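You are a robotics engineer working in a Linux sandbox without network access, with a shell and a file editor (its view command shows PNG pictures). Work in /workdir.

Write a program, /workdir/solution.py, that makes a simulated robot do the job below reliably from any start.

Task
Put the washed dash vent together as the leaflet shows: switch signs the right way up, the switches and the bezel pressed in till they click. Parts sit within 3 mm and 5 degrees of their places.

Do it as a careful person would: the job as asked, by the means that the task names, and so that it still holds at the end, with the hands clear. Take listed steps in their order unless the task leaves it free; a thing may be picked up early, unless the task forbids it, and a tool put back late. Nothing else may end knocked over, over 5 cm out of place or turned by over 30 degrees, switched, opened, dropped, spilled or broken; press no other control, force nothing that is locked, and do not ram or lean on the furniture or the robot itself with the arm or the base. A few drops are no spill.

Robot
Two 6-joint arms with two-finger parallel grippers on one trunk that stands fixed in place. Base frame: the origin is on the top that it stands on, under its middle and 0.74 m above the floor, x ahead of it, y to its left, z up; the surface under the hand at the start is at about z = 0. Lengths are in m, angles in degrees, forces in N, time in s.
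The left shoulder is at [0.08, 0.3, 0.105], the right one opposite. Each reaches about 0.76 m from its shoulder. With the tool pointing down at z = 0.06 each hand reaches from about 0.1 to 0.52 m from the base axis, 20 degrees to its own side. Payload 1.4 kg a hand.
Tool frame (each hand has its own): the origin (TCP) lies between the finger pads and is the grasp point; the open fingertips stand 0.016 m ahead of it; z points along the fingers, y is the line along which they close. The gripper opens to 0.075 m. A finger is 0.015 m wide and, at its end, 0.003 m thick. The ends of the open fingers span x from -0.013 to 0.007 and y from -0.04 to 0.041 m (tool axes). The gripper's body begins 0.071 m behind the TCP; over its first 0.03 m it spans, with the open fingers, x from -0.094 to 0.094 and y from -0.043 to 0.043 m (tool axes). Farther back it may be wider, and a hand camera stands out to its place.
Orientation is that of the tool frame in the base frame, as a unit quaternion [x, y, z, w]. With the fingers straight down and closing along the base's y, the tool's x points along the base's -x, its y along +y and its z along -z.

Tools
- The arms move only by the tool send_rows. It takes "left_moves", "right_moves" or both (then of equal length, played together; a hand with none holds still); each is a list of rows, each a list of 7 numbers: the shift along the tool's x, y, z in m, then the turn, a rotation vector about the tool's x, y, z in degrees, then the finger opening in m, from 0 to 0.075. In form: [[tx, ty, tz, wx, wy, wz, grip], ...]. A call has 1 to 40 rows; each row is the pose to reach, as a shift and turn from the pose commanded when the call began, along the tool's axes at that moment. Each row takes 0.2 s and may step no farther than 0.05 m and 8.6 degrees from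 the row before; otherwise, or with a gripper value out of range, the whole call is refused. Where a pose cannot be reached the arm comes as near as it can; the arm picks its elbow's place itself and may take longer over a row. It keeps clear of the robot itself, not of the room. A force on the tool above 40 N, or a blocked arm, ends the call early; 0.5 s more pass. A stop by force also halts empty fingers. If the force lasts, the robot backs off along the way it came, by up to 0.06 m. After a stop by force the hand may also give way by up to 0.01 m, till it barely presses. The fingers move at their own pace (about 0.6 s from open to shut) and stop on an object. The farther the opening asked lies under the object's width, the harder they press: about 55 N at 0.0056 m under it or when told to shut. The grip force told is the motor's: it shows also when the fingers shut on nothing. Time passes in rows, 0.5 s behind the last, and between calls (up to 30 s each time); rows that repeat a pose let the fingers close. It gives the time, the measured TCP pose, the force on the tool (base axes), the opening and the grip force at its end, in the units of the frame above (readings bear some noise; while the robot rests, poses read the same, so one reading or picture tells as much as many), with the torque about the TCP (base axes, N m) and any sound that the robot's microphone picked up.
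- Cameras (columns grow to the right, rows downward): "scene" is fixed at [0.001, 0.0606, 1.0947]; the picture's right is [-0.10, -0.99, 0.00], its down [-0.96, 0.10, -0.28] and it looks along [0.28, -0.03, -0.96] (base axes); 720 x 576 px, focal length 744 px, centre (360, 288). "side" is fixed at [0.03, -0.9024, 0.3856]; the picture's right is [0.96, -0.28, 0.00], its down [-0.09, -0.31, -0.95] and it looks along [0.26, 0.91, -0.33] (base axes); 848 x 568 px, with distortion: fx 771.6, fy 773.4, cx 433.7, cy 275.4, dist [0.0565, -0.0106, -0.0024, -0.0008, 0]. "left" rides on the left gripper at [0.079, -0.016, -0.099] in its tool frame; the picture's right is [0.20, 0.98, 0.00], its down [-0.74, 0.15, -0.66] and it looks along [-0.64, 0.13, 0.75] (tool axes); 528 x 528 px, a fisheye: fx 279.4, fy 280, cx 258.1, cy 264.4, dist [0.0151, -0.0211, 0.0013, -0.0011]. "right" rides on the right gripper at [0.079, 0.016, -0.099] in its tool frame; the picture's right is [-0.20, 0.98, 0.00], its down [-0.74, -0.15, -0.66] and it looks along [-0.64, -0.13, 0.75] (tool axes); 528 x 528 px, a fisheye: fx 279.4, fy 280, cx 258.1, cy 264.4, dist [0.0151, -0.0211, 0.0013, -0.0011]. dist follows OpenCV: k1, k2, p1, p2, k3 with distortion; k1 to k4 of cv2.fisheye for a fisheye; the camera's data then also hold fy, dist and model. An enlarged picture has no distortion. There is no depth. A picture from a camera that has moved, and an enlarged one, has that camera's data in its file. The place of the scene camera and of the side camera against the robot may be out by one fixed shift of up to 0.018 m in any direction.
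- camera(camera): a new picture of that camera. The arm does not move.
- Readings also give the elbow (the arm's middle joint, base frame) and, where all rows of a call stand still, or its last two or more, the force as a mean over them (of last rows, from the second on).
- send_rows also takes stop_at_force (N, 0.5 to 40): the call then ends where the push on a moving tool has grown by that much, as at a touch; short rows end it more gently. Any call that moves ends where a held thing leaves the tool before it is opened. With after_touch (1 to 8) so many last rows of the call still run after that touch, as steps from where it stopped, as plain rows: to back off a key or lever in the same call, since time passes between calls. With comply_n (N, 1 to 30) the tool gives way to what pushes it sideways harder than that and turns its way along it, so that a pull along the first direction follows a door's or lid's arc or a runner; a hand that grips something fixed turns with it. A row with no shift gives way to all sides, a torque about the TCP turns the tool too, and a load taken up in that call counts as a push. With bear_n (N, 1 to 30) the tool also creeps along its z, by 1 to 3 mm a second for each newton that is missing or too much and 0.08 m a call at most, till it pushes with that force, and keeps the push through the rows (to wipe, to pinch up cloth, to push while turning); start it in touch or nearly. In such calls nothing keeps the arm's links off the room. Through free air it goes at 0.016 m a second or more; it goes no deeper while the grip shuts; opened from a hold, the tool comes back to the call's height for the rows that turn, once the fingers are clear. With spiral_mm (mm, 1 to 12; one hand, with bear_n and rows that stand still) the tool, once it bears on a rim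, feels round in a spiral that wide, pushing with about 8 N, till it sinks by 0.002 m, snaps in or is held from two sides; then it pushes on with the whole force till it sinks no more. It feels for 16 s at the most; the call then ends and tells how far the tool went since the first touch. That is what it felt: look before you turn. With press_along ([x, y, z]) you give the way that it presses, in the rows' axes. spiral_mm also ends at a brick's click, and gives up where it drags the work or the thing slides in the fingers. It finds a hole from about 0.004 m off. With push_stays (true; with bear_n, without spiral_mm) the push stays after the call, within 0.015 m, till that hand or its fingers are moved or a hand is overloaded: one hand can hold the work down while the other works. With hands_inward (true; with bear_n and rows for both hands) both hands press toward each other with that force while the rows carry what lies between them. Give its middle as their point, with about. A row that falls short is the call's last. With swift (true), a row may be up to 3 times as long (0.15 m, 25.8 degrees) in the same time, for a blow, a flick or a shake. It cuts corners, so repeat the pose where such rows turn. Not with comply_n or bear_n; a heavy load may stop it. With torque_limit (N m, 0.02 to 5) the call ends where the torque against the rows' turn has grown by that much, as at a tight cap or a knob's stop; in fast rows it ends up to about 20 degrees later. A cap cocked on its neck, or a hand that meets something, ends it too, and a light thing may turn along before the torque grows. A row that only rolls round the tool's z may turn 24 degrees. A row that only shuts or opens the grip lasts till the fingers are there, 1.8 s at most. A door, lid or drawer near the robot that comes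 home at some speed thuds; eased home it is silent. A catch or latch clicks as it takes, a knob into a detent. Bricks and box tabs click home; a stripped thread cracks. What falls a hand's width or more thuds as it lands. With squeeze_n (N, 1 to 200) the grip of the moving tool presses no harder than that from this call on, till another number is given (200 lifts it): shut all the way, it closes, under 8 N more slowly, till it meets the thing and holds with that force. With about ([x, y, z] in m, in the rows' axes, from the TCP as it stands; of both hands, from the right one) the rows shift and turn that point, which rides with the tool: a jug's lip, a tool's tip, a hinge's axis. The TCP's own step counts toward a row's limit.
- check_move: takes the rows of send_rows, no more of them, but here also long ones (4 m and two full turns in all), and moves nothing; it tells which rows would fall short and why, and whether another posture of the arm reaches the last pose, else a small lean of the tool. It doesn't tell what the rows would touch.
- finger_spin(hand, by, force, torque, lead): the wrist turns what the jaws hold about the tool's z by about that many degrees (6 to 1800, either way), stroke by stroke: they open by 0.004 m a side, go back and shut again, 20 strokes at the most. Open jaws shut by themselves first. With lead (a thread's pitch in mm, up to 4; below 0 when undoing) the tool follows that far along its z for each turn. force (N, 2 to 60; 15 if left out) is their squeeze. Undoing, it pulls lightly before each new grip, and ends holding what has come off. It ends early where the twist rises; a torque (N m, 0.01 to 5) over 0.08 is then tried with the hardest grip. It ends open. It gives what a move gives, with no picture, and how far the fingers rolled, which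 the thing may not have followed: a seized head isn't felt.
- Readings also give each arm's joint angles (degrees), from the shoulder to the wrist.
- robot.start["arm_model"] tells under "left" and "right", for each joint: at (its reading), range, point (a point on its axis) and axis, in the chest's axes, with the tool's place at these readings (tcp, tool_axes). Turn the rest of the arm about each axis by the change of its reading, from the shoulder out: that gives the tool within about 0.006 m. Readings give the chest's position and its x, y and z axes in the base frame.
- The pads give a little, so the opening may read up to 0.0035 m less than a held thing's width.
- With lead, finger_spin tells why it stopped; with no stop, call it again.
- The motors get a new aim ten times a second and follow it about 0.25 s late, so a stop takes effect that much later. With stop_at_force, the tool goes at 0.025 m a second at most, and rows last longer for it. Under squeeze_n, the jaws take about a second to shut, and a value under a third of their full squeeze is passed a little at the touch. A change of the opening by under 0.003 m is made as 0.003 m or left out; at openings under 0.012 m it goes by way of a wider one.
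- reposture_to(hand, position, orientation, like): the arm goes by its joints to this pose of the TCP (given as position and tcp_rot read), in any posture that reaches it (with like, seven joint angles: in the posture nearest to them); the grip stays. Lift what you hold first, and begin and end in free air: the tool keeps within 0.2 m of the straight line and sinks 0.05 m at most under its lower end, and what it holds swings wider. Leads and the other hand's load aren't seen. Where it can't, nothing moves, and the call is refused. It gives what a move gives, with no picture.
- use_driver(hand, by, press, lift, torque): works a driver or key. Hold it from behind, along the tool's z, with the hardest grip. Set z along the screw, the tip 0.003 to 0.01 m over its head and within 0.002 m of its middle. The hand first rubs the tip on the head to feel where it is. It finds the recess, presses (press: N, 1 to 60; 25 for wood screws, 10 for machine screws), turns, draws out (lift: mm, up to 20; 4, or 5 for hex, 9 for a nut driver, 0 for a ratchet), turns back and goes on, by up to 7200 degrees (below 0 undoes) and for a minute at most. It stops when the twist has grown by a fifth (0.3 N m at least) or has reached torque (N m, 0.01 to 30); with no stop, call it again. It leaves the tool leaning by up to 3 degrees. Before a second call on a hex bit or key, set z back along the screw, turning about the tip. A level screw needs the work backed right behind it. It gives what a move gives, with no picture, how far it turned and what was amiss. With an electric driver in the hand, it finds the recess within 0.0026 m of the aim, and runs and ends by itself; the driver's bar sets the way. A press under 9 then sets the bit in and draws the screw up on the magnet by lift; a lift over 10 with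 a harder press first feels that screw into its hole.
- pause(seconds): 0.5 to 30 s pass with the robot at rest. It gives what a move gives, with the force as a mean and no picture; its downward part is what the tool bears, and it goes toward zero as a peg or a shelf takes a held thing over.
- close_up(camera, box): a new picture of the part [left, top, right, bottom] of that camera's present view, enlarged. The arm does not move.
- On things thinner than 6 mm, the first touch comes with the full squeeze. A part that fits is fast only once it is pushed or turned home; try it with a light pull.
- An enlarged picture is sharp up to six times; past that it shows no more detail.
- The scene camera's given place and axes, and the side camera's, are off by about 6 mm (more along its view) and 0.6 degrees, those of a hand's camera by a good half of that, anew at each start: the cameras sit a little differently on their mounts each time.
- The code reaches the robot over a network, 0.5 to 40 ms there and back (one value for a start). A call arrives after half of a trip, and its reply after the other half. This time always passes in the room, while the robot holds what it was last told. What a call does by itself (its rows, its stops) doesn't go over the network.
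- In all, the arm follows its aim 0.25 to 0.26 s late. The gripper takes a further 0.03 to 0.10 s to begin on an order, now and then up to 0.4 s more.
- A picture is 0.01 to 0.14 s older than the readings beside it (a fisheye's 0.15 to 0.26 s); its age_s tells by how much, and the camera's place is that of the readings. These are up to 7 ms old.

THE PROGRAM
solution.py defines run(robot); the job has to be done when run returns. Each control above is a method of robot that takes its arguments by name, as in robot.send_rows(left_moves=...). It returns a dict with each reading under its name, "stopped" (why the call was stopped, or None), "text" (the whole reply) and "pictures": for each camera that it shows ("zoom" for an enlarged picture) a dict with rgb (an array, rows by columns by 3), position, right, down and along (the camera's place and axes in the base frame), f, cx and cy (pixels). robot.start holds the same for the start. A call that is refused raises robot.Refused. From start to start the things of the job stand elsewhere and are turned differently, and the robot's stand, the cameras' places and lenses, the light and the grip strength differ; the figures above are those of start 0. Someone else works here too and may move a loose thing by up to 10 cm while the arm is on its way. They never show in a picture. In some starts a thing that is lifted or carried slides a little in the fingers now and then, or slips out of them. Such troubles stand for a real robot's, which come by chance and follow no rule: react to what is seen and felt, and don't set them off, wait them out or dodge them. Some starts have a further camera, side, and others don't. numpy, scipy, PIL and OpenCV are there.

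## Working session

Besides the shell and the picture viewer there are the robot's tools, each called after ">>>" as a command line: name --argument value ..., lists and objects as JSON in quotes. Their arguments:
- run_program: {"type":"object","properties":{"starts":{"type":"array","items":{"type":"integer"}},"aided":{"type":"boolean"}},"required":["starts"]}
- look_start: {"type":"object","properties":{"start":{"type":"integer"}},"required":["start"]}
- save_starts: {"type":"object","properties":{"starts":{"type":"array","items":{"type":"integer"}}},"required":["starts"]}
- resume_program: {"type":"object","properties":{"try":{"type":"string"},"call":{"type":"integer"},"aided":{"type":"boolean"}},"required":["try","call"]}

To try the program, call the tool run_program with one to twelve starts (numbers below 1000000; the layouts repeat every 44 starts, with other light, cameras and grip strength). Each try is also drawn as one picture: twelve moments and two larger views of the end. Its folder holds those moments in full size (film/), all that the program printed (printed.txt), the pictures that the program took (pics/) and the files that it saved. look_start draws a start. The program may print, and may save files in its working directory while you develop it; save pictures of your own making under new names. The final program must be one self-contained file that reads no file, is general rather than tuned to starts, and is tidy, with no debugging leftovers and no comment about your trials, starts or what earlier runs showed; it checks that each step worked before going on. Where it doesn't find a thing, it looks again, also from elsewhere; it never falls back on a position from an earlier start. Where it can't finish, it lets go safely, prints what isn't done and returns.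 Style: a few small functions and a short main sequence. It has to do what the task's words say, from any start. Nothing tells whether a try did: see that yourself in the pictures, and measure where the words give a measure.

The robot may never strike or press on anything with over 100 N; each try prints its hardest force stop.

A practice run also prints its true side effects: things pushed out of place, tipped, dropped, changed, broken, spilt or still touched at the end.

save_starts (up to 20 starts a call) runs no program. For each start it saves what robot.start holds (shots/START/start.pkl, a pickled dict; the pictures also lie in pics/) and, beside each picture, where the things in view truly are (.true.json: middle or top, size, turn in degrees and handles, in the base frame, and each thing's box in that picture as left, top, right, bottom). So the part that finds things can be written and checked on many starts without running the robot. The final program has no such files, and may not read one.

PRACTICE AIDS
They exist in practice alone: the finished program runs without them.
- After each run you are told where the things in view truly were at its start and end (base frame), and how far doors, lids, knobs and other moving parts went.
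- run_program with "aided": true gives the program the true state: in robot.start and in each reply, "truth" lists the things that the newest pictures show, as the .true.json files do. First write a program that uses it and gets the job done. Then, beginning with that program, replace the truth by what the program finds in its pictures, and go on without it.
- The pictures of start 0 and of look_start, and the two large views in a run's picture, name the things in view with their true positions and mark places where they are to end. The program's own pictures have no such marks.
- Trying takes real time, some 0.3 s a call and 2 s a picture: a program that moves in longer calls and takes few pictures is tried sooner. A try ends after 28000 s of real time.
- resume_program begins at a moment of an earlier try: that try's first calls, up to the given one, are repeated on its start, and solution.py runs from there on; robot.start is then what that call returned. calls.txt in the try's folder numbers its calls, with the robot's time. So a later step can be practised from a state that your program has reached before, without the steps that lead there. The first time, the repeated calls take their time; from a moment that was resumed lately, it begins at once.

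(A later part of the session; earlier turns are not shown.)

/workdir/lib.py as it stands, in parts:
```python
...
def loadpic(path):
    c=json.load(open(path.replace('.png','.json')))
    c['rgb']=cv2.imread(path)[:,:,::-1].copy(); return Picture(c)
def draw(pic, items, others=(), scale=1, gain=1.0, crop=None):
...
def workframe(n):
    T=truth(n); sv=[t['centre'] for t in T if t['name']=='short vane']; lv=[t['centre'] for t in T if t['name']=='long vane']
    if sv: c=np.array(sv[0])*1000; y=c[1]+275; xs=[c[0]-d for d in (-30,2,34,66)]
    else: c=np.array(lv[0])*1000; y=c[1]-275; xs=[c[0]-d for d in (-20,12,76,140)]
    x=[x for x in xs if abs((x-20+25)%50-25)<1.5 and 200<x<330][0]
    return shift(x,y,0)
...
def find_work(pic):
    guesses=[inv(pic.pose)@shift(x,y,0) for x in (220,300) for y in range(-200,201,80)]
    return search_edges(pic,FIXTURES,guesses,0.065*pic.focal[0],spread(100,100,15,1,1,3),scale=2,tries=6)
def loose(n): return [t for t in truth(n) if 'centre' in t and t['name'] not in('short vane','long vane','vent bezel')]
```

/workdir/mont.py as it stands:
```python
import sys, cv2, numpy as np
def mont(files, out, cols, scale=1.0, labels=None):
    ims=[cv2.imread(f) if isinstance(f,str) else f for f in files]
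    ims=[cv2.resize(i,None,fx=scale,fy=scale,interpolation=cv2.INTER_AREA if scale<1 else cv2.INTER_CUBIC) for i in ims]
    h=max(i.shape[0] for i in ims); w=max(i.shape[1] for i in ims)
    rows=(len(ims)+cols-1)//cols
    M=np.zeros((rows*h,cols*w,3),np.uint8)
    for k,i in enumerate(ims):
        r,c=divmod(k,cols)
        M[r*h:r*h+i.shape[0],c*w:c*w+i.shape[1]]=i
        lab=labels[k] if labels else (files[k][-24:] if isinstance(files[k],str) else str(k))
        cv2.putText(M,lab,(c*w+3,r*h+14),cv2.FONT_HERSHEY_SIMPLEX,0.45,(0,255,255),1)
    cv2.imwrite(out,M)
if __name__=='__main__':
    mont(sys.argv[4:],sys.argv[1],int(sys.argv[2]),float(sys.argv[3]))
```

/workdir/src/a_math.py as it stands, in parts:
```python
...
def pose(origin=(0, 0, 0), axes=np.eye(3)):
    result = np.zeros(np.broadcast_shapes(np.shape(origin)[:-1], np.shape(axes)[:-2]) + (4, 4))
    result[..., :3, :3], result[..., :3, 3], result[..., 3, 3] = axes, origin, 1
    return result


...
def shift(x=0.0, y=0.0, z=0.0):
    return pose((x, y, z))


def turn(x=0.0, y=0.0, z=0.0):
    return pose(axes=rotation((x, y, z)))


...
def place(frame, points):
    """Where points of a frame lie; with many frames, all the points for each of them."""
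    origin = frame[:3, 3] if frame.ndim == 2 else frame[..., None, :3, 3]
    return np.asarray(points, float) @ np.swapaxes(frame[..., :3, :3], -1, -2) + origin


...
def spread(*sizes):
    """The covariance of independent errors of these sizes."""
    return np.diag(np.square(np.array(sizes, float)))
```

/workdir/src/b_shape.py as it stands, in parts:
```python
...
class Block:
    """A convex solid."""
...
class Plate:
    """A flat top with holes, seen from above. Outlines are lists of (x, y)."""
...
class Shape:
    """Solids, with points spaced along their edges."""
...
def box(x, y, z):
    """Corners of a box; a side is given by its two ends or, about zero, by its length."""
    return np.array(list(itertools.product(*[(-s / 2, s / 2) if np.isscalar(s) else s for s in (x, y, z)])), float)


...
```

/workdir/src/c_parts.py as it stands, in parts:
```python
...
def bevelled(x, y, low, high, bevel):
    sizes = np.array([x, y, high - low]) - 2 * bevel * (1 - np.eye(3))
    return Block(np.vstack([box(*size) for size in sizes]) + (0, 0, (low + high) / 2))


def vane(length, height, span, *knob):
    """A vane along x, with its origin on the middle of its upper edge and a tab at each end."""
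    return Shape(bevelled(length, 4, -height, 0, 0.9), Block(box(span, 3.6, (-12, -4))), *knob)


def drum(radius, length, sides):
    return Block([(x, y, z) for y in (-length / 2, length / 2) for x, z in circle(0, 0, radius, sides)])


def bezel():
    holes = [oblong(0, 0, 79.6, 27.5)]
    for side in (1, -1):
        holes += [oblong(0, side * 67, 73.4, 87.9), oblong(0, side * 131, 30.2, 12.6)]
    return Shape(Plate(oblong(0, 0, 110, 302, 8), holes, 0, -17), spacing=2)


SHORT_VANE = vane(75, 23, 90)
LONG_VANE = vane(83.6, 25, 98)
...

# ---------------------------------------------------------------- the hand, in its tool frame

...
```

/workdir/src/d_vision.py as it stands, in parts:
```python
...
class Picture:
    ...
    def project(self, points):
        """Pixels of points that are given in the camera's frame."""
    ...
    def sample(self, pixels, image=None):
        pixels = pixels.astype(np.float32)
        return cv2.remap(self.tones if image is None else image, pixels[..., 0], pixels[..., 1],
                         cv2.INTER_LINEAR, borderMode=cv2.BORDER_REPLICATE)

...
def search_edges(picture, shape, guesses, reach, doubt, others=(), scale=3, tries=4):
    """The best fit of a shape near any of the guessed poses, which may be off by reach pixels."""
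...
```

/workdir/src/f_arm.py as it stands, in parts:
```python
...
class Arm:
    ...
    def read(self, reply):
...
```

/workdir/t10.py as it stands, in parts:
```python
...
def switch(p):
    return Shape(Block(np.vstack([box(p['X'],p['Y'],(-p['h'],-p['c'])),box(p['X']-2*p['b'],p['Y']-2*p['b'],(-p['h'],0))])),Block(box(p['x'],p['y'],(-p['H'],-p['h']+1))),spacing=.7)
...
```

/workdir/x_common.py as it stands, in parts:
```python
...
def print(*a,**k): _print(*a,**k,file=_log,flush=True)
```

View /workdir/v/a.png

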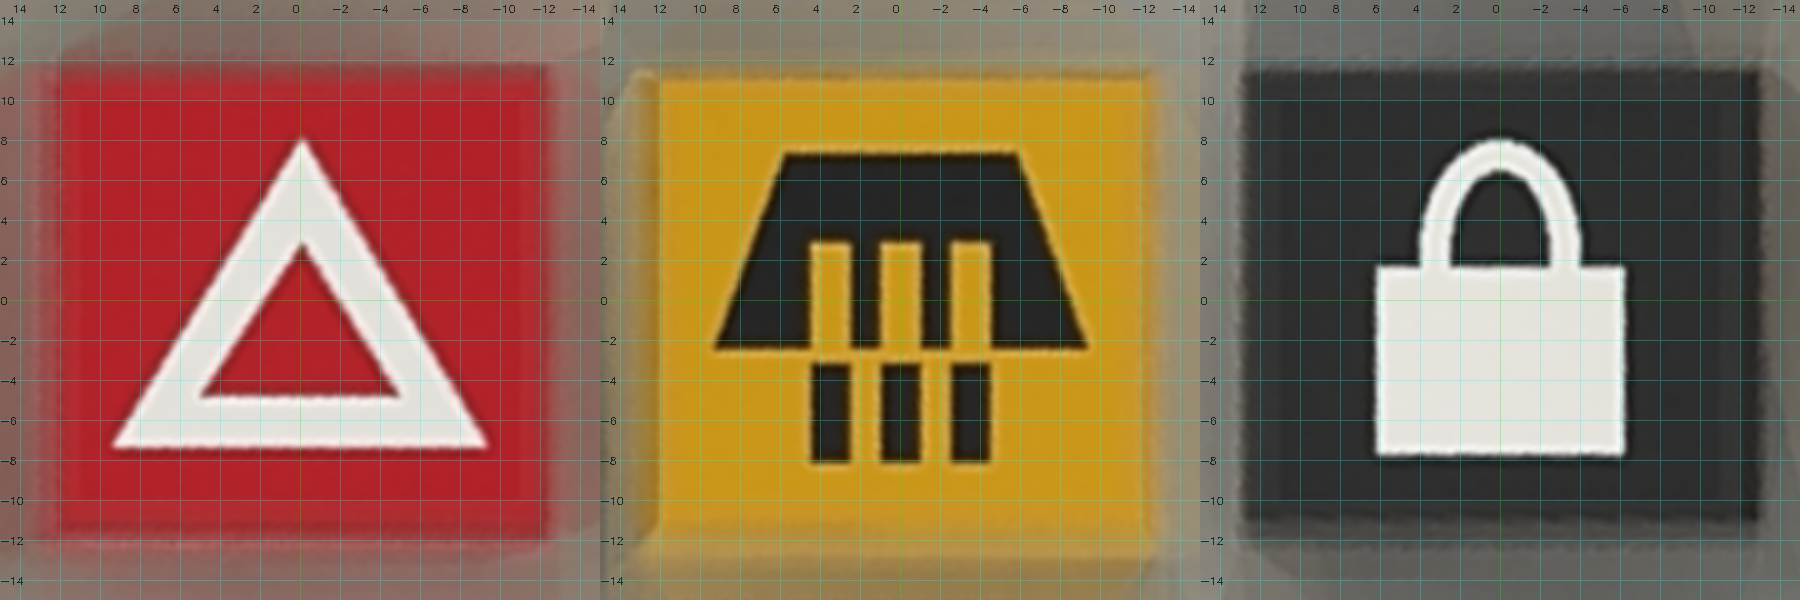

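```bash
cd /workdir; python - <<'E'
s=open('src/c_parts.py').read()
a=s.index('SHORT_VANE = vane'); b=s.index('# ---------------------------------------------------------------- the hand')
s=s[:a]+'''def switch(*sign):
    """A switch, with its origin on its cap and x up its sign. Each outline of the sign is given by its left half."""
    outlines = [half + [(x, -y) for x, y in half[::-1] if y] for half in sign]
    return Shape(Block(np.vstack([box(24, 26, (-12, -1.5)), box(22, 24, (-12, 0))])), Block(box(17.2, 21.2, (-28, -11))),
                 *(Plate(outline, [], 0.05, 0) for outline in outlines), spacing=0.8)


SHORT_VANE = vane(75, 23, 90)
LONG_VANE = vane(83.6, 25, 98)
SLIDER_VANE = Shape(bevelled(21.6, 8, -7.5, 6.5, 1.1), *LONG_VANE.solids)
WHEEL = Shape(drum(14.8, 9, 24), drum(2.4, 19, 12), spacing=0.8)
HAZARD = switch([(8.3, 0), (-7.35, 9.5)], [(2.95, 0), (-4.8, 5.1)])
DEMISTER = switch([(7.4, 5.85), (-2.45, 9.4), (-2.45, 4.45), (2.9, 4.45), (2.9, 2.45), (-2.45, 2.45), (-2.45, 1), (2.9, 1)],
                  [(-3.1, 1), (-8.1, 1)])
LOCK = switch([(8, 0), (7.3, 2), (5.3, 3.5), (2.6, 4.05), (1.7, 4.05), (1.7, 6.2), (-7.75, 6.2)],
              [(6.5, 0), (5.9, 1.3), (4.3, 2.25), (1.7, 2.5)])
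BEZEL = bezel()


'''+s[b:]
open('src/c_parts.py','w').write(s)
E
cat > t21.py <<'E'
from lib import *
SH={'slider vane':SLIDER_VANE,'vent thumbwheel':WHEEL,'hazard switch':HAZARD,'demister switch':DEMISTER,'lock switch':LOCK}
def rest(shape,**a):
    T=turn(**a); c=place(T,shape.corners); return shift(*-(c.max(0)+c.min(0))[:2]/2,-c[:,2].min())@T
RE={'slider vane':[dict(x=83),dict(x=0)],'vent thumbwheel':[dict(x=0),dict(x=62)]}
res={}
ims=[]
for n in (8,14,20,21,12,30,31,19,2):
    d=f'runs/015_start{n}/pics/'; wide=loadpic(d+'004_scene.png'); Fw=find_work(wide).frame; F=wide.pose@Fw@inv(workframe(n))
    for k,t in enumerate(loose(n)):
        p=loadpic(d+'%03d_zoom.png'%(5+k)); c=np.array(t['centre'])*1000; sh=SH[t['name']]
        rs=RE.get(t['name'],[dict(x=0),dict(x=104),dict(y=104),dict(x=180)])
        gs=[inv(p.pose)@F@shift(*c[:2])@turn(z=a)@rest(sh,**r) for r in rs for a in range(0,360,10)]
        t0=time.time(); f=search_edges(p,sh,gs,50,spread(10,10,10,8,8,8),scale=3,tries=6); t0=time.time()-t0
        P=inv(F)@p.pose@f.frame
        so=sh.solids[0]; pts=np.random.default_rng(0).dirichlet(np.full(len(so.corners),1.5/len(so.corners)),200)@so.corners*.8+.2*so.corners.mean(0)
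        px=p.project(place(f.frame,pts)); L=np.log(p.sample(px[None])[0]); ring=wide.project(place(inv(wide.pose)@F,c*(1,1,0)+np.random.default_rng(0).uniform(-90,90,(400,3))*(1,1,0)))
        Lr=np.log(wide.sample(ring[None])[0]); g=np.median(np.log(wide.tones[::5,::5]).reshape(-1,3),axis=0)
        ok=(np.ptp(Lr-g,axis=1)<.1)&((Lr-g).mean(1)>-.4); tb=np.median(Lr[ok],axis=0); X=(L-tb)@np.array([[1/3,1,0],[1/3,-1,1],[1/3,0,-1]])
        res.setdefault(t['name'],[]).append('%2d sup %.2f t %.1f med %s  lo %s hi %s'%(n,f.support,t0,np.median(X,axis=0),np.percentile(X,25,axis=0),np.percentile(X,75,axis=0)))
        if n in (8,14,20,21,12,30): ims.append(draw(p,[(sh,f.frame)])[108:468,180:540])
for k,v in res.items(): print(k); print('\n'.join(v[:9]))
mont(ims,'v/a.png',7,.7,['']*99)
E
python t21.py
```

```text
slider vane
 8 sup 0.60 t 0.3 med [-0.45 -0.3  -0.48]  lo [-0.45 -0.3  -0.48] hi [-0.45 -0.29 -0.48]
 8 sup 0.38 t 0.3 med [-0.43 -0.25 -0.45]  lo [-0.44 -0.26 -0.45] hi [-0.43 -0.24 -0.45]
14 sup 0.67 t 0.3 med [-0.61 -0.46 -0.55]  lo [-0.62 -0.47 -0.55] hi [-0.6  -0.45 -0.54]
14 sup 0.43 t 0.2 med [-0.59 -0.36 -0.52]  lo [-0.6  -0.37 -0.52] hi [-0.58 -0.35 -0.51]
20 sup 0.64 t 0.2 med [-0.5  -0.21 -0.4 ]  lo [-0.64 -0.27 -0.45] hi [-0.48 -0.2  -0.39]
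20 sup 0.49 t 0.2 med [-0.56 -0.38 -0.52]  lo [-0.56 -0.39 -0.52] hi [-0.55 -0.38 -0.52]
21 sup 0.69 t 0.2 med [-0.58 -0.4  -0.53]  lo [-0.59 -0.41 -0.53] hi [-0.58 -0.39 -0.52]
21 sup 0.50 t 0.2 med [-0.36 -0.28 -0.45]  lo [-0.37 -0.29 -0.46] hi [-0.36 -0.28 -0.45]
12 sup 0.38 t 0.2 med [-0.48 -0.28 -0.42]  lo [-0.76 -0.32 -0.47] hi [-0.23 -0.05 -0.15]
vent thumbwheel
 8 sup 0.64 t 0.2 med [-0.06  0.01  0.01]  lo [-0.26  0.01  0.  ] hi [0.07 0.02 0.02]
 8 sup 0.57 t 0.2 med [ 0.04  0.01 -0.  ]  lo [-0.02  0.   -0.  ] hi [ 0.06  0.01 -0.  ]
14 sup 0.64 t 0.2 med [ 0.01 -0.   -0.01]  lo [-0.06 -0.01 -0.02] hi [0.09 0.01 0.  ]
14 sup 0.64 t 0.2 med [-0.12 -0.01 -0.04]  lo [-0.18 -0.02 -0.04] hi [-0.09 -0.01 -0.02]
20 sup 0.73 t 0.2 med [0.13 0.   0.  ]  lo [0.08 0.   0.  ] hi [0.19 0.01 0.01]
20 sup 0.60 t 0.2 med [-0.27  0.01  0.01]  lo [-0.36  0.01  0.  ] hi [-0.    0.02  0.02]
21 sup 0.66 t 0.2 med [ 0.    0.   -0.01]  lo [-0.04  0.   -0.01] hi [ 0.04  0.01 -0.  ]
21 sup 0.56 t 0.2 med [ 0.01 -0.   -0.01]  lo [-0.2  -0.   -0.01] hi [ 0.09  0.   -0.01]
12 sup 0.71 t 0.2 med [ 0.13  0.   -0.  ]  lo [-0.01 -0.   -0.01] hi [0.2 0.  0. ]
hazard switch
 8 sup 0.79 t 0.4 med [-0.8   1.2  -0.12]  lo [-0.82  0.16 -0.13] hi [ 0.08  1.23 -0.02]
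14 sup 0.78 t 0.5 med [-0.65  0.98 -0.09]  lo [-0.67  0.13 -0.1 ] hi [ 0.12  1.   -0.03]
20 sup 0.91 t 0.3 med [-0.76  1.13 -0.1 ]  lo [-0.77  0.12 -0.12] hi [ 0.11  1.18 -0.01]
21 sup 0.80 t 0.3 med [-0.94  1.36 -0.18]  lo [-0.96  0.18 -0.23] hi [-0.03  1.47 -0.03]
12 sup 0.82 t 0.3 med [-0.53  1.04 -0.07]  lo [-0.56  0.21 -0.09] hi [ 0.04  1.08 -0.04]
30 sup 0.84 t 0.4 med [-0.73  1.25 -0.17]  lo [-0.8   0.35 -0.22] hi [-0.05  1.39 -0.04]
31 sup 0.86 t 0.4 med [-0.94  1.16 -0.12]  lo [-0.97  0.19 -0.17] hi [-0.08  1.29 -0.02]
19 sup 0.81 t 0.3 med [-0.6   1.15 -0.12]  lo [-0.63  0.43 -0.14] hi [-0.06  1.21 -0.03]
 2 sup 0.89 t 0.3 med [-0.7   1.18 -0.11]  lo [-0.71  0.39 -0.12] hi [-0.16  1.2  -0.04]
demister switch
 8 sup 0.79 t 0.5 med [-0.43  0.25  0.96]  lo [-0.93  0.2   0.51] hi [-0.42  0.26  1.06]
14 sup 0.82 t 0.4 med [-0.44  0.24  0.78]  lo [-0.71  0.2   0.47] hi [-0.41  0.25  0.87]
20 sup 0.86 t 0.3 med [-0.48  0.24  0.88]  lo [-1.15  0.18  0.41] hi [-0.46  0.26  1.16]
21 sup 0.83 t 0.3 med [-0.58  0.25  1.16]  lo [-1.09  0.21  0.6 ] hi [-0.53  0.26  1.43]
12 sup 0.80 t 0.4 med [-0.32  0.22  0.83]  lo [-0.88  0.13  0.29] hi [-0.3   0.24  0.95]
30 sup 0.79 t 0.4 med [-0.61  0.25  1.13]  lo [-0.95  0.23  0.83] hi [-0.48  0.26  1.86]
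31 sup 0.87 t 0.3 med [-0.66  0.25  0.98]  lo [-1.21  0.2   0.38] hi [-0.58  0.26  1.31]
19 sup 0.78 t 0.3 med [-0.45  0.25  1.13]  lo [-0.63  0.23  0.75] hi [-0.39  0.26  1.47]
 2 sup 0.89 t 0.3 med [-0.31  0.24  0.88]  lo [-0.79  0.18  0.49] hi [-0.29  0.25  1.01]
lock switch
 8 sup 0.87 t 0.4 med [-1.05  0.   -0.02]  lo [-1.06 -0.   -0.04] hi [ 0.19  0.01 -0.  ]
14 sup 0.49 t 0.3 med [-0.88 -0.01 -0.04]  lo [-0.96 -0.01 -0.05] hi [-0.85  0.   -0.03]
20 sup 0.79 t 0.3 med [-1.08 -0.   -0.02]  lo [-1.09 -0.01 -0.03] hi [ 0.23  0.   -0.  ]
21 sup 0.86 t 0.3 med [-0.85 -0.   -0.03]  lo [-0.87 -0.01 -0.04] hi [ 0.3  -0.   -0.03]
12 sup 0.81 t 0.3 med [-0.72  0.01 -0.02]  lo [-0.74  0.   -0.03] hi [ 0.24  0.02 -0.01]
30 sup 0.85 t 0.3 med [-0.84 -0.01 -0.04]  lo [-0.85 -0.01 -0.04] hi [ 0.3  -0.   -0.03]
31 sup 0.81 t 0.3 med [-1.28 -0.01 -0.05]  lo [-1.34 -0.02 -0.06] hi [-0.1  -0.   -0.03]
19 sup 0.79 t 0.3 med [-0.93 -0.01 -0.05]  lo [-0.99 -0.02 -0.06] hi [ 0.31  0.   -0.01]
 2 sup 0.91 t 0.3 med [-0.9   0.   -0.04]  lo [-0.91 -0.   -0.05] hi [ 0.23  0.01 -0.01]
```

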